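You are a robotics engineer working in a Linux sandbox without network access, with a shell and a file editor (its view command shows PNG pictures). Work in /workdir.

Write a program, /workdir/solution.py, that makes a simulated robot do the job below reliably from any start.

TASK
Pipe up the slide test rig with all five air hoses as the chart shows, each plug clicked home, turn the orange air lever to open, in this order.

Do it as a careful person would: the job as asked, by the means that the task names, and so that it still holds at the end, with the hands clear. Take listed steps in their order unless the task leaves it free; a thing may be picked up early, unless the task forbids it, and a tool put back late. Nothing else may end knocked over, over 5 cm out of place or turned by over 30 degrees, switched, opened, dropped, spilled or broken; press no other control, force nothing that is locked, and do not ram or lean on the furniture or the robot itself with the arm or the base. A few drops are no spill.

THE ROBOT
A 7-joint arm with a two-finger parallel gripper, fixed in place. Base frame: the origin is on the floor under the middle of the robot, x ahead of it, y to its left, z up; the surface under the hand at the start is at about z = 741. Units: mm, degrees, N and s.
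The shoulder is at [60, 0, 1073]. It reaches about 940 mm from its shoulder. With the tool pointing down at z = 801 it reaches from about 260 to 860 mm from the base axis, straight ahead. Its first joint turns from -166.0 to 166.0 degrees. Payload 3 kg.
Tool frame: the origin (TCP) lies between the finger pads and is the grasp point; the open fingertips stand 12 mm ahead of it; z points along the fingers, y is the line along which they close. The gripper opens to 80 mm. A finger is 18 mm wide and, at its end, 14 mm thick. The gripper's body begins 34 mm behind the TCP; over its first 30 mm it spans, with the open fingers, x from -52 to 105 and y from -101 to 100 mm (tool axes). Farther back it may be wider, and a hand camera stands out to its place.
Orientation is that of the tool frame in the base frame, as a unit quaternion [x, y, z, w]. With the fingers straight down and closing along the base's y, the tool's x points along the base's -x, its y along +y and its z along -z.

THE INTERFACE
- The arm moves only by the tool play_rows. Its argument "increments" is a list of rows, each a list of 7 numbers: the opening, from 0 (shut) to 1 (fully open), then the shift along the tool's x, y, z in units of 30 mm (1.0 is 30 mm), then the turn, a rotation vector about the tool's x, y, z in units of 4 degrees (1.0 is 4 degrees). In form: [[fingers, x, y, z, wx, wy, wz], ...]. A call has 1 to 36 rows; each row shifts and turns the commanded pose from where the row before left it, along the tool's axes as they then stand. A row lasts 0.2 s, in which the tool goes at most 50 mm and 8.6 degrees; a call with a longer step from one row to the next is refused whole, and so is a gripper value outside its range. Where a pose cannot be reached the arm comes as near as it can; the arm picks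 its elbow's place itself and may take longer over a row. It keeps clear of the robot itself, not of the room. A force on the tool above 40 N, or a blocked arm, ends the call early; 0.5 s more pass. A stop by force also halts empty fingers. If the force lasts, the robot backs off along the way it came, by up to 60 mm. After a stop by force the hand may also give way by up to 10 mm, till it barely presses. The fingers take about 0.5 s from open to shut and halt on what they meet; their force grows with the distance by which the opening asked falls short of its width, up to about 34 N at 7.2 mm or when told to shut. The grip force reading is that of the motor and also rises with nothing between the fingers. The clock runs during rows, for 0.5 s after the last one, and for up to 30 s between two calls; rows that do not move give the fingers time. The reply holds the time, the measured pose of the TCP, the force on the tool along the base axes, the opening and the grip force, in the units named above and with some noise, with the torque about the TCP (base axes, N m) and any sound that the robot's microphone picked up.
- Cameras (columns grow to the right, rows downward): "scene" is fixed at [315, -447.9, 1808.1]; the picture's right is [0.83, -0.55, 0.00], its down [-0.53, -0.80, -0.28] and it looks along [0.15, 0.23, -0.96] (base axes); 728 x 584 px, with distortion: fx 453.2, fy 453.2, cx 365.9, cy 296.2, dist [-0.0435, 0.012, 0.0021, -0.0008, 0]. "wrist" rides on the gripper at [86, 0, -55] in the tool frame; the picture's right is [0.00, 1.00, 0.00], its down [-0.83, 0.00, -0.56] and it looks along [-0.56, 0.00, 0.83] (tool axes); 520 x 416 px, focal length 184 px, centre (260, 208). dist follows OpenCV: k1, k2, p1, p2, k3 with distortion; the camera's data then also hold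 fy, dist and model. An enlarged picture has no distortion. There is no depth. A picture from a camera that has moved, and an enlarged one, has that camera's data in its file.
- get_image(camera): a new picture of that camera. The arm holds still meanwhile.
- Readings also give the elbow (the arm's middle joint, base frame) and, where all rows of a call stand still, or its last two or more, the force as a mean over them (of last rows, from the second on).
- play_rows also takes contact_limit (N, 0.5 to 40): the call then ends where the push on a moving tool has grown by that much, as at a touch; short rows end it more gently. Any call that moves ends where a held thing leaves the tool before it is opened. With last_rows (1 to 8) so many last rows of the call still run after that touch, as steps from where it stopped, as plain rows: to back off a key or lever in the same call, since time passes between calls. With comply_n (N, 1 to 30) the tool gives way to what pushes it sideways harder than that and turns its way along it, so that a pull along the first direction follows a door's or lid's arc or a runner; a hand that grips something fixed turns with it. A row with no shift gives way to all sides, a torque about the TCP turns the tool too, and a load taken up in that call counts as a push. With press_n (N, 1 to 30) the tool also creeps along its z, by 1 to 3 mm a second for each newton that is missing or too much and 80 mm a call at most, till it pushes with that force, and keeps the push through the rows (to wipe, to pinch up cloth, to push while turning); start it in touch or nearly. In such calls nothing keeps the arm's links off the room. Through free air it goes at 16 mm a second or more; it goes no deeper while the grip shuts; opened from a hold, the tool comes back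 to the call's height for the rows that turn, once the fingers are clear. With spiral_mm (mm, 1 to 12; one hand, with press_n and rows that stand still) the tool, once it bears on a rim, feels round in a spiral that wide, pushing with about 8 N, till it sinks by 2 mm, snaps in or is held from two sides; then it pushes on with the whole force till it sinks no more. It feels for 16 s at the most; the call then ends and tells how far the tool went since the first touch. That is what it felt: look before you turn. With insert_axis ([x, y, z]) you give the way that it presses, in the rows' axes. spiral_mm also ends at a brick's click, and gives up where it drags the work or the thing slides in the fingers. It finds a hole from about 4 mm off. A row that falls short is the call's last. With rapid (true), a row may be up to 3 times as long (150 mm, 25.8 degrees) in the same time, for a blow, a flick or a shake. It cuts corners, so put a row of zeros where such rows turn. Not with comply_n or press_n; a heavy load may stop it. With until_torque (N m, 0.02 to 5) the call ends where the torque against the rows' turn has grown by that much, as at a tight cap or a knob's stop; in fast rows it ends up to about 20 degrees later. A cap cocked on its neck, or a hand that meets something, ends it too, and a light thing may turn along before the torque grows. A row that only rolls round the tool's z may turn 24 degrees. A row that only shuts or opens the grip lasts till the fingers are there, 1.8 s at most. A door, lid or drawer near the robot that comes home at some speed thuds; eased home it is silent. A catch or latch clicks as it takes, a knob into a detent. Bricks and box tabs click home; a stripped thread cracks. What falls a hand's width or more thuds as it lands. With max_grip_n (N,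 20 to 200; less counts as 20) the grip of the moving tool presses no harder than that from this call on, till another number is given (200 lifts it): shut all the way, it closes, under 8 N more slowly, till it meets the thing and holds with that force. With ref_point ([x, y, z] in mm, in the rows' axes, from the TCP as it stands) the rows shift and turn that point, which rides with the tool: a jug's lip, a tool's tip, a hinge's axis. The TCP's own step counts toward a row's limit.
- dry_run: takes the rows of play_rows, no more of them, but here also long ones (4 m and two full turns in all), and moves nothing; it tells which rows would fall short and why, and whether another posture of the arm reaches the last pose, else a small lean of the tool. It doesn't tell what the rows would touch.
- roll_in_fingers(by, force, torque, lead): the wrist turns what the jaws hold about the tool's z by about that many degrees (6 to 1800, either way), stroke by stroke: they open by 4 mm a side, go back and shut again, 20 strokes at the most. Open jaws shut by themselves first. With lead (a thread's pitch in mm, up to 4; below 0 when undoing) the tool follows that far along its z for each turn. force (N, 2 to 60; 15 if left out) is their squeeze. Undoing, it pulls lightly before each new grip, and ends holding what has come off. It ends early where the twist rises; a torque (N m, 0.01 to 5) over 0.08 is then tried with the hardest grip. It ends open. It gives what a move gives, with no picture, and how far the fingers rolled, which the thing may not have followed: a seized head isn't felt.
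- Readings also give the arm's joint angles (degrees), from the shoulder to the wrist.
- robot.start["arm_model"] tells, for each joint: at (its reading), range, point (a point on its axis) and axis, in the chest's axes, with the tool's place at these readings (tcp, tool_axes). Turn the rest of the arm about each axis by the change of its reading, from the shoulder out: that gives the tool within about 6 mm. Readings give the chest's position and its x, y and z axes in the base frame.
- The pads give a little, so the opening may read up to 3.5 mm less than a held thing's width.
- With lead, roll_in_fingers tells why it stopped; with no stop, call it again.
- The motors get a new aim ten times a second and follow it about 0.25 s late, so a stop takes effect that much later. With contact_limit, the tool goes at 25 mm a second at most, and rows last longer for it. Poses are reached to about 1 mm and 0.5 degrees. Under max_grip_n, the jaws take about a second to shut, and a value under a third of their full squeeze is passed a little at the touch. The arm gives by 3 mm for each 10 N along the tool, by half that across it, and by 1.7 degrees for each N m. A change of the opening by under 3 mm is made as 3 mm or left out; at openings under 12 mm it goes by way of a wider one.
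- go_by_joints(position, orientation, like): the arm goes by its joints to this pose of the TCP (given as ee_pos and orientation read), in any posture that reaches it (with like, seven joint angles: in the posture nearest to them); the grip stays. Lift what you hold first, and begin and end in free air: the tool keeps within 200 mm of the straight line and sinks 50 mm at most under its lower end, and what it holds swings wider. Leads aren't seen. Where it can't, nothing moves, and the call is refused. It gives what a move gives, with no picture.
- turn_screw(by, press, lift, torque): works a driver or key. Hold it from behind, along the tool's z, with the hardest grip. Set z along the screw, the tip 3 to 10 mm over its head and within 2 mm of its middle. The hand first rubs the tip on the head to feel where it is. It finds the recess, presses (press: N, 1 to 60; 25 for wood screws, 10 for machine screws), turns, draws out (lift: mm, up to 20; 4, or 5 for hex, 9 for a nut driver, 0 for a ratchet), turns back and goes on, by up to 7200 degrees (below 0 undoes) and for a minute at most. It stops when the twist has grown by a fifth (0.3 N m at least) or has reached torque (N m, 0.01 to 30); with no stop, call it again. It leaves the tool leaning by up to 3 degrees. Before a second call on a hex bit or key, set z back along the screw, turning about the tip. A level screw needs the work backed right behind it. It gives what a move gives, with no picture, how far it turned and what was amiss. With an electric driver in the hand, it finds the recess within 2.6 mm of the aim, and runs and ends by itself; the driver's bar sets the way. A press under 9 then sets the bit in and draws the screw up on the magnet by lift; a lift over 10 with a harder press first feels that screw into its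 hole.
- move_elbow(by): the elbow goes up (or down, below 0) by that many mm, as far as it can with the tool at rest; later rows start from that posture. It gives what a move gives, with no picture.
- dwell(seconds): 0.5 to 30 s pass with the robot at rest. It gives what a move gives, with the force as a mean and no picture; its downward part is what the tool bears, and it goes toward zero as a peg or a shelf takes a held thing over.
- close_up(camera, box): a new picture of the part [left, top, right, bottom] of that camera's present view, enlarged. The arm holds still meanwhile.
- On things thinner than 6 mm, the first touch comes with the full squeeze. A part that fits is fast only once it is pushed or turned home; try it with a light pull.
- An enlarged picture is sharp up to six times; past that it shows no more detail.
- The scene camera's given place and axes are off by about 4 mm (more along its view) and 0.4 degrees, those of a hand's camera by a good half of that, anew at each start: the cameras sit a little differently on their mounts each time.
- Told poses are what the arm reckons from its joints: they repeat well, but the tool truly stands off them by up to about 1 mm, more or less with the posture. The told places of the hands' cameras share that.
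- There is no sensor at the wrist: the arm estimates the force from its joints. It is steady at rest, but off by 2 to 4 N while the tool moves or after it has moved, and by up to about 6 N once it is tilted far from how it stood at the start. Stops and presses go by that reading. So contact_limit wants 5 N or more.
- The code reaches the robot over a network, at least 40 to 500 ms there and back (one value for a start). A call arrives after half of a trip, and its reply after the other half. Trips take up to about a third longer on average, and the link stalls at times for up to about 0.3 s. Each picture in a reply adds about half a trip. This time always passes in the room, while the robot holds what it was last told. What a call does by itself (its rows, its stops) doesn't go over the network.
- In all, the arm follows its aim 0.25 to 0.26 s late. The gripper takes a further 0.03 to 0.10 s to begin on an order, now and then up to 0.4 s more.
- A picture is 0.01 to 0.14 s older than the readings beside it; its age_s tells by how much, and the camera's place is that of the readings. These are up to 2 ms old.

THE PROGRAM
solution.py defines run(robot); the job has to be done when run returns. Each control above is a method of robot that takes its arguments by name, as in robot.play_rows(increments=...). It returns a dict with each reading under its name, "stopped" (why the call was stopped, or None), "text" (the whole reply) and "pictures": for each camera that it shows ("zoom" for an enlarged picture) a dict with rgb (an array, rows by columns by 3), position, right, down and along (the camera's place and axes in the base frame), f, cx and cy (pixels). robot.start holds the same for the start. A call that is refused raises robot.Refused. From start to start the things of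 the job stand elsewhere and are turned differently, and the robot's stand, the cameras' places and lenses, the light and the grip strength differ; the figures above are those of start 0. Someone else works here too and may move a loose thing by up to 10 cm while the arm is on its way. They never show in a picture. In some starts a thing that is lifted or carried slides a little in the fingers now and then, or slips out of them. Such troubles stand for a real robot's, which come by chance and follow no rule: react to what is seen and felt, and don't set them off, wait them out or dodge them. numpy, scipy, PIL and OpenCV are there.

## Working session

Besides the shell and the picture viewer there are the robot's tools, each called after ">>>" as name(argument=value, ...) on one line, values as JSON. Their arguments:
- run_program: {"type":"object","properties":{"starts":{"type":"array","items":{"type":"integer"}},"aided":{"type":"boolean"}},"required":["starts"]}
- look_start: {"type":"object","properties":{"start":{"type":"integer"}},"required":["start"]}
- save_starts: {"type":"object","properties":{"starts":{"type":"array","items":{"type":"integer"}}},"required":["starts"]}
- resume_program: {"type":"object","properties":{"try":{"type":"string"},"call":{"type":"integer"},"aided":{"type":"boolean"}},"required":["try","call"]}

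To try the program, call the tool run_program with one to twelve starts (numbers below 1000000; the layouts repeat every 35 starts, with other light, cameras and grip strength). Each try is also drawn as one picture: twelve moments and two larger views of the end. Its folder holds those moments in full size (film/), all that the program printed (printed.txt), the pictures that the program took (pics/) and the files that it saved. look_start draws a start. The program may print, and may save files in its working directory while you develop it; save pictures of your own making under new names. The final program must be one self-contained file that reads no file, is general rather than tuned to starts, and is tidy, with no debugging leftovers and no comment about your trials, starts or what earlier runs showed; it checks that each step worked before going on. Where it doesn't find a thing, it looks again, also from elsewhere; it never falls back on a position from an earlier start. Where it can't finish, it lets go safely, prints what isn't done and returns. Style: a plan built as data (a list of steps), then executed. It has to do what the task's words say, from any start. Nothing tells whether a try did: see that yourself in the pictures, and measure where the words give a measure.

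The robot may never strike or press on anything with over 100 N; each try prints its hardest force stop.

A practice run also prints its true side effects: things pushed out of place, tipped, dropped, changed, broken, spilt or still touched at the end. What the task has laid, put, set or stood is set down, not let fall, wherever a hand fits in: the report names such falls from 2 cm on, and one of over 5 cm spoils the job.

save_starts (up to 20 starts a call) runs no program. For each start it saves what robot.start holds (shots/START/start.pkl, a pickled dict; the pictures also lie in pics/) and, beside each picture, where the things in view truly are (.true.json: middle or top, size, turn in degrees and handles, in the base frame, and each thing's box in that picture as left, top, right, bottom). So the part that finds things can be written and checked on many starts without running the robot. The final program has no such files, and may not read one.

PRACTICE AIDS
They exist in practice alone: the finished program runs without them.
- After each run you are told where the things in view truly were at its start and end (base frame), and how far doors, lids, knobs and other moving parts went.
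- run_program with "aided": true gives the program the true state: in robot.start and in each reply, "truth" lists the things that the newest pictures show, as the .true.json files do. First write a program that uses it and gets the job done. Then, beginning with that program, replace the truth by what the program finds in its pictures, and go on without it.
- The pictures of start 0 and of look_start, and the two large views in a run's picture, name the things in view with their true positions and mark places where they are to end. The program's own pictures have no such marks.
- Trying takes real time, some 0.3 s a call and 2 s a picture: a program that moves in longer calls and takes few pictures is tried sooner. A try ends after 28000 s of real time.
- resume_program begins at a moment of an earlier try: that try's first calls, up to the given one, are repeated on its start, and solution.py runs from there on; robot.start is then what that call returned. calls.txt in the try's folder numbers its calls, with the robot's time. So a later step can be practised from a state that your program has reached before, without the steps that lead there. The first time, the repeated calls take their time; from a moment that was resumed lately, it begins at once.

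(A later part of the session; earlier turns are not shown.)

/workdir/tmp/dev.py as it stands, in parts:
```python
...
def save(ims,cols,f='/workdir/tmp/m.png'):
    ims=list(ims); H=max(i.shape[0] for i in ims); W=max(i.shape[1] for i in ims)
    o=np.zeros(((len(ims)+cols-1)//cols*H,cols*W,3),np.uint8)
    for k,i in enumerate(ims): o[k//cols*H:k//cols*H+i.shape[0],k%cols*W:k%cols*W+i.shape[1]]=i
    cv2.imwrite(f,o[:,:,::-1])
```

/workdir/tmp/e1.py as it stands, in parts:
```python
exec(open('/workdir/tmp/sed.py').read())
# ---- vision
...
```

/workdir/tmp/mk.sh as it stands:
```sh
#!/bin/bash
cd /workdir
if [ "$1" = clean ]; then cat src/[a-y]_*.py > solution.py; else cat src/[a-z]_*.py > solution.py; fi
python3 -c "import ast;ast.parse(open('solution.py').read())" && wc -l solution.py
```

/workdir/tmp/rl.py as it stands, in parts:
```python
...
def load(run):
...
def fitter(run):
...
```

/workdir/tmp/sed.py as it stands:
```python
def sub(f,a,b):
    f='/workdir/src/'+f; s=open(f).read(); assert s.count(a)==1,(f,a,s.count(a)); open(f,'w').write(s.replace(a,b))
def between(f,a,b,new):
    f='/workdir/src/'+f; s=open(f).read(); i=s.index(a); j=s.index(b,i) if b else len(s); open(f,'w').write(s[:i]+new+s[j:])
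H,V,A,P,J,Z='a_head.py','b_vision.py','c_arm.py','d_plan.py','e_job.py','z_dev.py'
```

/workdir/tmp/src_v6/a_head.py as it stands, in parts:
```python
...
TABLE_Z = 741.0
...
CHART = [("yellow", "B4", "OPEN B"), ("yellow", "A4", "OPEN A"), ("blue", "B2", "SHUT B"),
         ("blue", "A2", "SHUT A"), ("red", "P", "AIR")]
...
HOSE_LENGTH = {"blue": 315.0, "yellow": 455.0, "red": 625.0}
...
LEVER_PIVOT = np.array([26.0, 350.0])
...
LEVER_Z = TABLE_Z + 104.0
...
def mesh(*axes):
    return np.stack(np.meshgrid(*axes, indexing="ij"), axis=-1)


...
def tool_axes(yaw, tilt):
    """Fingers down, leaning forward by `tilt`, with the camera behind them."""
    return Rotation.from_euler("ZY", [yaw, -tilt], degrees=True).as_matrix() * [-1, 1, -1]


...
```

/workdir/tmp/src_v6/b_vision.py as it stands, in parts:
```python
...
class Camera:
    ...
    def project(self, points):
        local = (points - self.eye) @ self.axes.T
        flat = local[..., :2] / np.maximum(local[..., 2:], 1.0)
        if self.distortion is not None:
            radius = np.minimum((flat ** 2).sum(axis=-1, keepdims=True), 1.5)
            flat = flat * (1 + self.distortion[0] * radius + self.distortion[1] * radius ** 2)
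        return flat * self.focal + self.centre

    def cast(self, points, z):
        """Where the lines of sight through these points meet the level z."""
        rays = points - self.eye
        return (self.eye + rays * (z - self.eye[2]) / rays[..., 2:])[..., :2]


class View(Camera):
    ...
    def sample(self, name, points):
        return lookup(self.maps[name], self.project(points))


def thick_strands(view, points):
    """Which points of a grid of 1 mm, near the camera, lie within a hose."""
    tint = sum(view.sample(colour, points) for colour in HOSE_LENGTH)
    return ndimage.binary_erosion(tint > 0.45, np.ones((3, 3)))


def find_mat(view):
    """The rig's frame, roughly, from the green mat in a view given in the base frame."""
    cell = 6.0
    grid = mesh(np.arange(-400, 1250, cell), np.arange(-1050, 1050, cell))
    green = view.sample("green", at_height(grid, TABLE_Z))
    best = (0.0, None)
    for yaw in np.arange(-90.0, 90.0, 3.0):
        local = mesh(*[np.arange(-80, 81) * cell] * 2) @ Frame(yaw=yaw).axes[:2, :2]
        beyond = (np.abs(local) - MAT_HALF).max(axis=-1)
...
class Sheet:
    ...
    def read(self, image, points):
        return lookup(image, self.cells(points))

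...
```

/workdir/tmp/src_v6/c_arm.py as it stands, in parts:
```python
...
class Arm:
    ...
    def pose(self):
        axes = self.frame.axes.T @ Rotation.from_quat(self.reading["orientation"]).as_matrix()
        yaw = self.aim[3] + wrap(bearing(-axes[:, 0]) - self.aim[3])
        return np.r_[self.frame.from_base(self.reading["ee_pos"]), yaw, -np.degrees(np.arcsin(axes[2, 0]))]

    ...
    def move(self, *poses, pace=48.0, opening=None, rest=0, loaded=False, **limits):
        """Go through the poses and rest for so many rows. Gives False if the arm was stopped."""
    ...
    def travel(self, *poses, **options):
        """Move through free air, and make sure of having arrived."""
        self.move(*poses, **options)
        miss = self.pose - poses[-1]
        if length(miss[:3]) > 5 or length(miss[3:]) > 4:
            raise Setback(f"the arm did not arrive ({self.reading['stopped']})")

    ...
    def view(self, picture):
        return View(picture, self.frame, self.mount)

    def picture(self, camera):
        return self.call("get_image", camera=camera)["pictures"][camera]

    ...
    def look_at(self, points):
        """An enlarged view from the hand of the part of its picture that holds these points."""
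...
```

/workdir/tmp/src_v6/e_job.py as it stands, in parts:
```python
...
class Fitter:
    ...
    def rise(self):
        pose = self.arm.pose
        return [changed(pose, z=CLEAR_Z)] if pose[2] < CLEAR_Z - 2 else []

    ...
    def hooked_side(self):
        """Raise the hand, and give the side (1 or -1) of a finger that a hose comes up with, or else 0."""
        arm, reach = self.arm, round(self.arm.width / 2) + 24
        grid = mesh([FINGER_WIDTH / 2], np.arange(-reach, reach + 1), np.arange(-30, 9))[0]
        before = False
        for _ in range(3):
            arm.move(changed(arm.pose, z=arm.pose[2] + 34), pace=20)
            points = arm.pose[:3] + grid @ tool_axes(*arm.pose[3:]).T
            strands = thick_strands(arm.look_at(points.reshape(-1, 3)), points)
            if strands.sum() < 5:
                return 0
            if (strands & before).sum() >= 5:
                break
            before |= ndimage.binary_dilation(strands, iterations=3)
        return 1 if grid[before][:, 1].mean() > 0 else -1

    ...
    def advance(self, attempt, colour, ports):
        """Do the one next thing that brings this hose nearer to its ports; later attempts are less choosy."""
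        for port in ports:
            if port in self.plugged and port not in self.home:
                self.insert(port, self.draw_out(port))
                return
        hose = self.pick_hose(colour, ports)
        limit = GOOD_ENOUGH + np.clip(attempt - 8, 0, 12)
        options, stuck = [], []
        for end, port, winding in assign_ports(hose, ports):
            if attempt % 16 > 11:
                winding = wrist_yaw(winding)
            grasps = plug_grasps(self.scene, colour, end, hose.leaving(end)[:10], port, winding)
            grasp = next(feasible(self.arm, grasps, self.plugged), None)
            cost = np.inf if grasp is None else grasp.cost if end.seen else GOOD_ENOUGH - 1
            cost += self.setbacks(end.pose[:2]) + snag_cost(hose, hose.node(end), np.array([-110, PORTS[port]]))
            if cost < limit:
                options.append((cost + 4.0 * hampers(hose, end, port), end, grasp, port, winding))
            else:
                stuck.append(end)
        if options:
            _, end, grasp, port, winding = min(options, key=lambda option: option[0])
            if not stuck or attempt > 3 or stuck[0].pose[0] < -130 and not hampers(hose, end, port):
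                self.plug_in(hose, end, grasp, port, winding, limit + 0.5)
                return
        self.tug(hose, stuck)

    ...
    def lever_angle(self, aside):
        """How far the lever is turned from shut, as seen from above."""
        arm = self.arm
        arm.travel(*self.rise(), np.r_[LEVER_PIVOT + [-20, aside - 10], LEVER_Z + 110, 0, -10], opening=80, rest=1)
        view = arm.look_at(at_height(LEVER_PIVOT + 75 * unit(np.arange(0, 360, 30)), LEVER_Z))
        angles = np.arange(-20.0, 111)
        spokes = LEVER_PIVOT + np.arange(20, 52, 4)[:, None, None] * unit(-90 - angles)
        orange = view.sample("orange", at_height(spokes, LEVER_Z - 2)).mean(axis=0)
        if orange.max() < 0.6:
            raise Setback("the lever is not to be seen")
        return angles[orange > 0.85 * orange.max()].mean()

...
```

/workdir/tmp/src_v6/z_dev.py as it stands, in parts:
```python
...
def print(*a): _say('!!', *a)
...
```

View /workdir/tmp/m1.png

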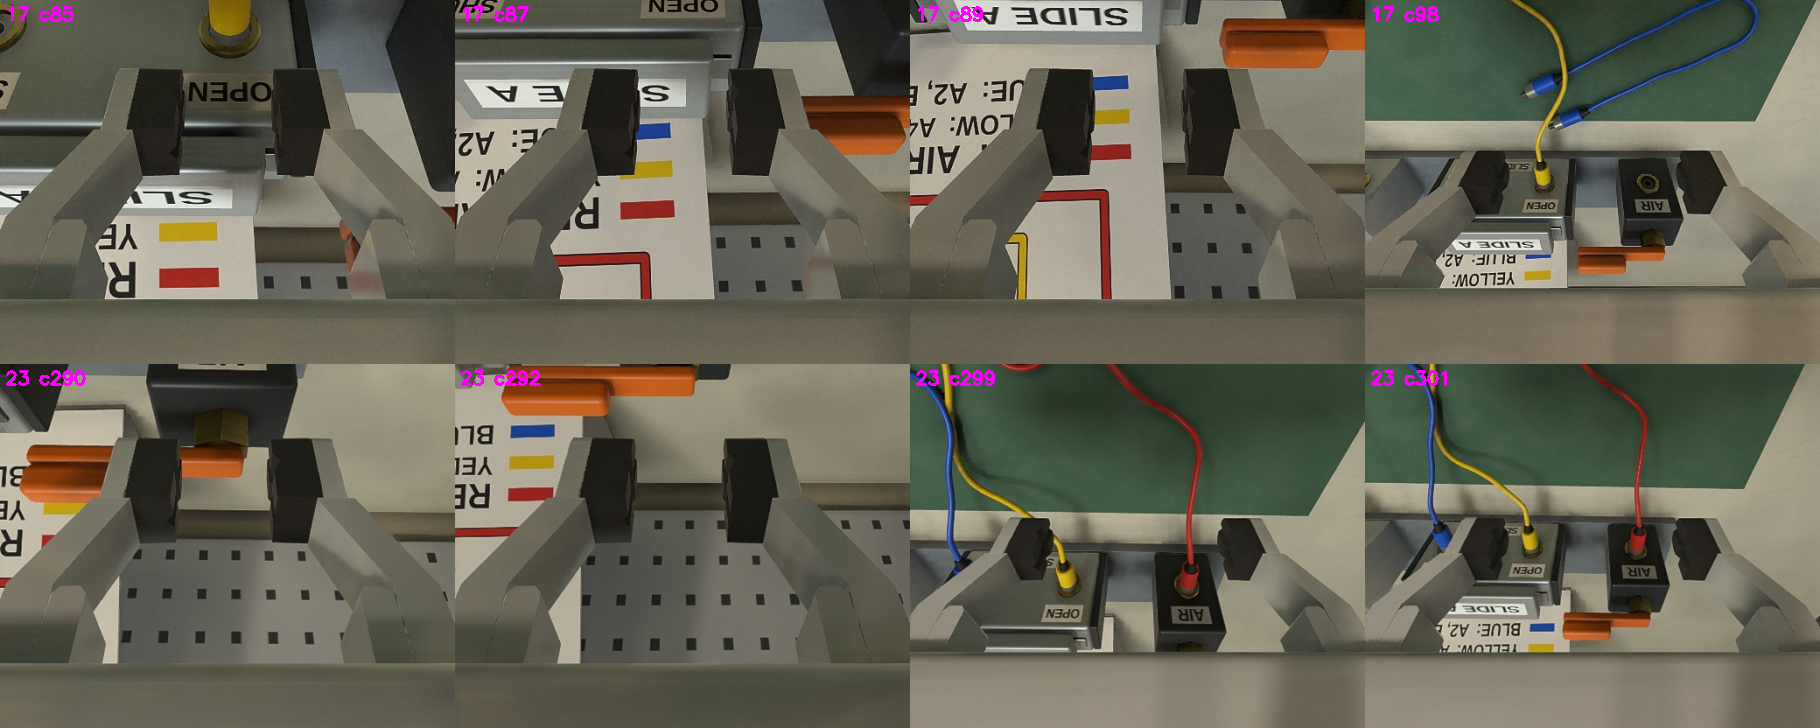

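View /workdir/tmp/m.png

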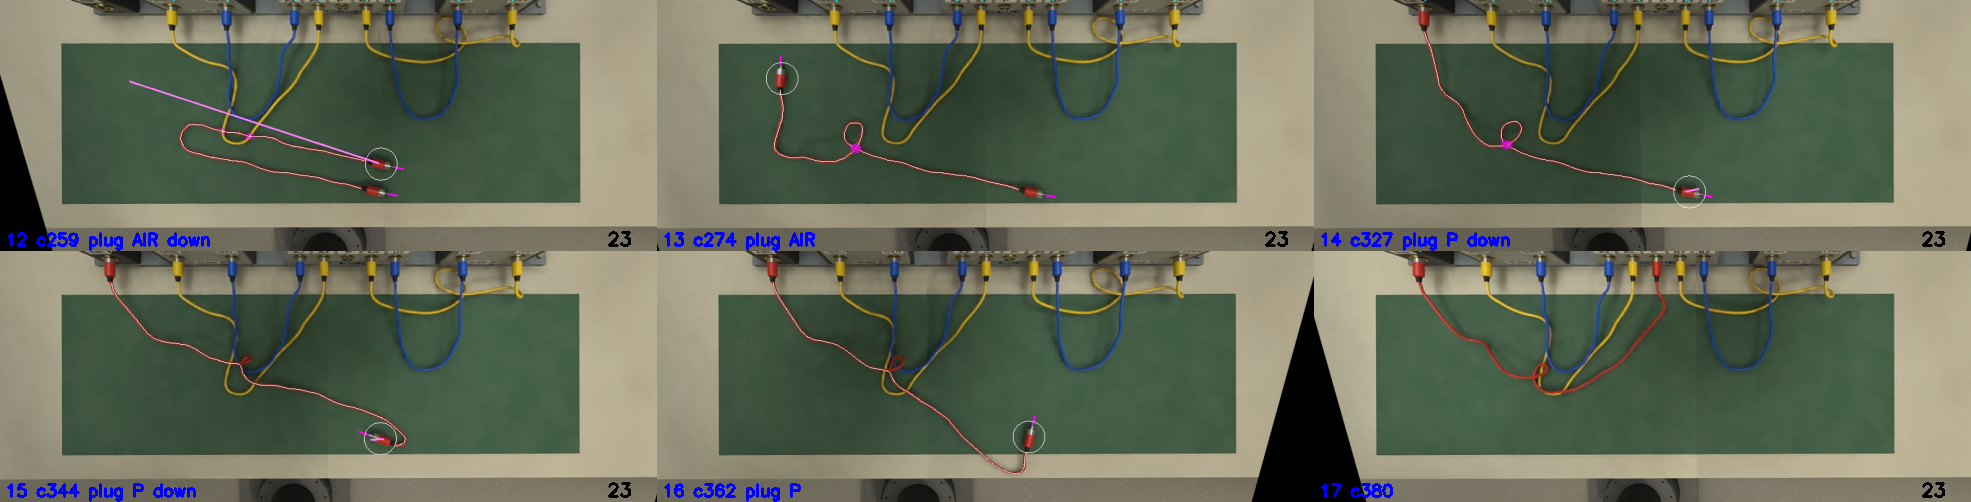

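```bash
cd /workdir; python3 - <<'E'
exec(open('tmp/sed.py').read())
between(V,"def thick_strands(","def find_mat(",'''def thick_strands(view, grid, pose, width):
    """Which points of a grid of 1 mm about the fingers lie within a hose.

    The rig has coloured parts too, so only what is seen against a finger or the table counts.
    """
    points = pose[:3] + grid @ tool_axes(*pose[3:]).T
    outward, back = np.abs(grid[..., 1]) - width / 2, -grid[..., 2]
    on_finger = (outward > np.where(back > 12, back - 4, 0)) & (outward < 13 + np.maximum(back, 0))
    plain = on_finger | (view.cast(points, TABLE_Z)[..., 0] < 0)
    tint = sum(view.sample(colour, points) for colour in HOSE_LENGTH)
    return ndimage.binary_erosion(tint > 0.45, np.ones((3, 3))) & plain


''')
sub(J,"""            points = arm.pose[:3] + grid @ tool_axes(*arm.pose[3:]).T
            strands = thick_strands(arm.look_at(points.reshape(-1, 3)), points)
""","""            view = arm.look_at(arm.pose[:3] + grid.reshape(-1, 3) @ tool_axes(*arm.pose[3:]).T)
            strands = thick_strands(view, grid, arm.pose, arm.width)
""")
sub(J,"arm.travel(*self.rise(), np.r_[LEVER_PIVOT + [-20, aside - 10], LEVER_Z + 110, 0, -10], opening=80, rest=1)","arm.move(*self.rise(), np.r_[LEVER_PIVOT + [-25, aside - 10], LEVER_Z + 95, 0, -10], opening=80, rest=1)")
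sub(J,"            if attempt % 16 > 11:\n","            if attempt % 16 > 11 or colour == CHART[-1][0]:\n")
E
grep -n "def between" -A6 tmp/sed.py
cat > tmp/hk3.py <<'E'
exec(open('/workdir/tmp/rl.py').read())
out=[]
for run in sys.argv[1:]:
    run,_,base=run.partition('=')
    start,log=pickle.load(open(f'/workdir/runs/{run}/log.pkl','rb'))
    f,_,_=fitter(base or run); arm=f.arm
    files=[x for x in sorted(glob.glob(f'/workdir/runs/{run}/pics/*.png'),key=lambda f:int(os.path.basename(f).split('_')[0])) if not os.path.basename(x).startswith('000')]
    reps=[i for i,(n,k,r) in enumerate(log) if r['pictures']]
    res=[]
    for i,fn in zip(reps,files):
        n,kw,r=log[i-1]
        if n!='play_rows' or len(kw['increments'])!=2 or abs(np.linalg.norm(np.sum(kw['increments'],0)[1:4])*30-34)>0.5: continue
        arm.reading=r
        v=arm.view({**log[i][2]['pictures']['zoom'],'rgb':cv2.imread(fn)[:,:,::-1].copy()})
        reach=round(arm.width/2)+24
        grid=mesh([9.],np.arange(-reach,reach+1),np.arange(-30,9))[0]
        s=thick_strands(v,grid,arm.pose,arm.width); res.append(f'{i+1}:{s.sum()}')
    print(run,*res)
E
python3 tmp/hk3.py 030_start17=024_start17 025_start15=024_start15 026_start19=024_start19 027_start31=024_start31 031_start17 031_start23
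```

```text
3:def between(f,a,b,new):
4-    f='/workdir/src/'+f; s=open(f).read(); i=s.index(a); j=s.index(b,i) if b else len(s); open(f,'w').write(s[:i]+new+s[j:])
5-H,V,A,P,J,Z='a_head.py','b_vision.py','c_arm.py','d_plan.py','e_job.py','z_dev.py'
030_start17 2:34 4:62 6:56 11:101 13:0
025_start15 2:36 4:26 9:41 11:31
026_start19 2:162 4:25 9:97 11:78 16:17 18:0
027_start31 2:26 4:8 9:30 11:1
031_start17 31:0 49:0 67:0 85:0 87:21 89:0 94:41 96:0 98:0 103:32 105:0 107:0 112:0 129:0 147:0 165:0 183:0 201:2 220:0 238:0 240:0 256:0 274:0 292:0 294:0 296:0
031_start23 31:0 49:0 68:0 70:3 72:0 77:69 79:11 84:83 86:19 91:11 93:0 111:0 129:1 147:0 165:0 183:0 202:47 204:0 222:0 237:0 255:0 270:0 288:3 290:13 292:0 297:1 299:0 301:1 306:0 308:0 310:0 315:1 317:1 319:0 339:0 357:4 376:0
```

```bash
cd /workdir; cat >> tmp/hk3.py <<'E'
E
python3 - <<'E'
s=open('/workdir/tmp/hk3.py').read()
s=s.replace("res.append(f'{i+1}:{s.sum()}')","""res.append(f'{i+1}:{s.sum()}')
        if s.sum()>=5:
            im=v.picture['rgb'].copy()
            for q in v.project(arm.pose[:3]+grid[s]@tool_axes(*arm.pose[3:]).T): cv2.circle(im,tuple(int(x) for x in q),2,(255,0,255),-1)
            im=cv2.resize(im,(390,312),interpolation=cv2.INTER_AREA); cv2.putText(im,f'{run[4:]} {i+1}',(5,20),0,0.6,(255,0,255),2); out.append(im)""")+"save(out,5)\n"
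open('/workdir/tmp/hk3.py','w').write(s)
E
python3 tmp/hk3.py 031_start17 031_start23 >/dev/null
```

```text
(no output)
```

View /workdir/tmp/m.png

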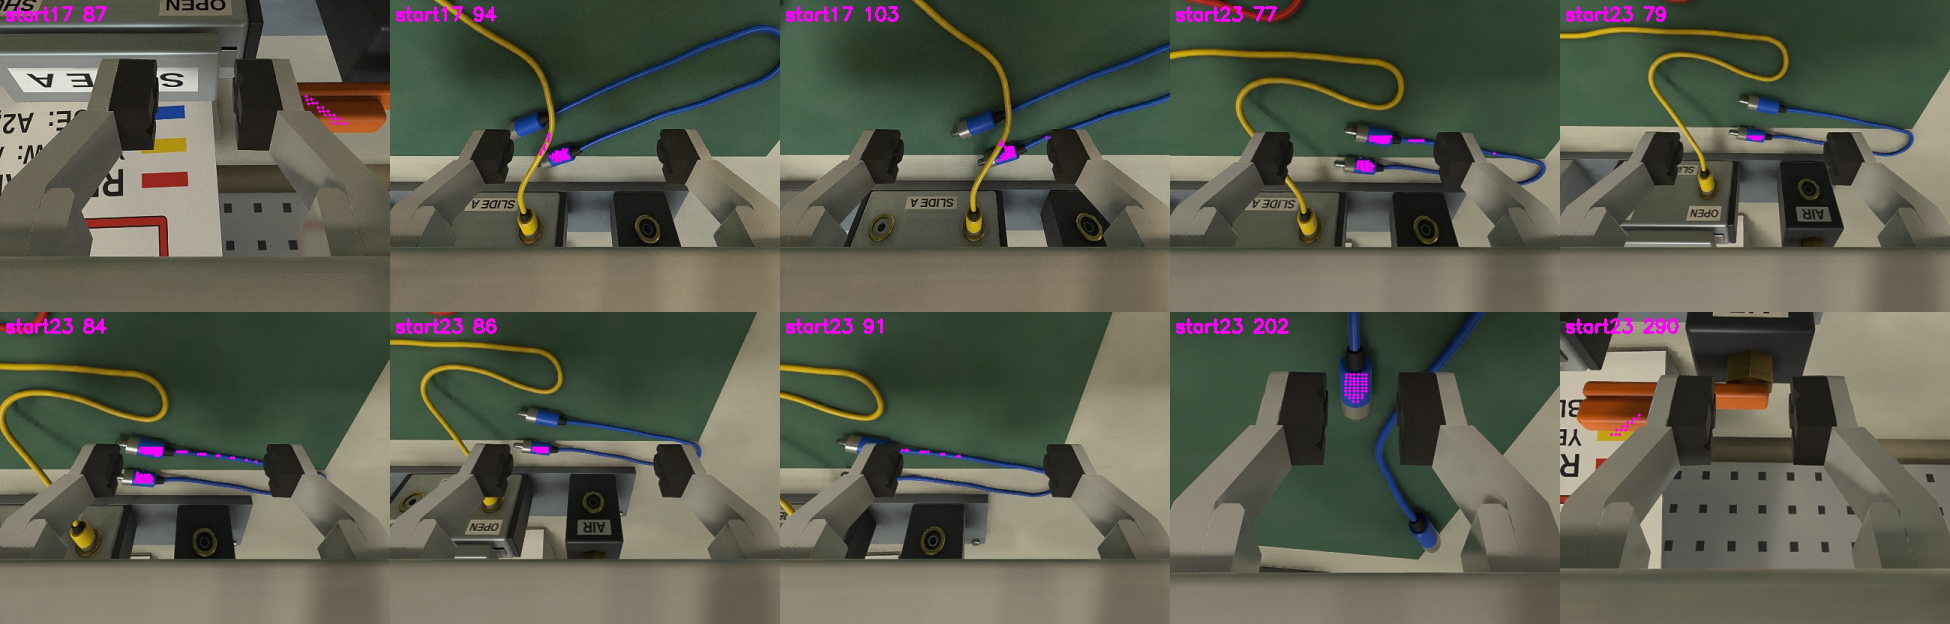

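```bash
cd /workdir; python3 - <<'E'
exec(open('tmp/sed.py').read())
sub(V,"(outward < 13 + np.maximum(back, 0))","(outward < np.maximum(back + 7, 11))")
E
python3 tmp/hk3.py 030_start17=024_start17 025_start15=024_start15 026_start19=024_start19 031_start17 031_start23 | sed -E 's/ [0-9]+:0//g'; tmp/mk.sh; rm -rf tmp/src_v6; cp -r src tmp/src_v6
```

```text
030_start17 2:34 4:62 6:49 11:101
025_start15 2:36 4:26 9:41 11:31
026_start19 2:162 4:25 9:97 11:78 16:17
031_start17 94:41 103:32 201:2
031_start23 77:69 79:11 84:83 86:19 91:11 129:1 202:47 297:1 315:1 357:4
1649 solution.py
```

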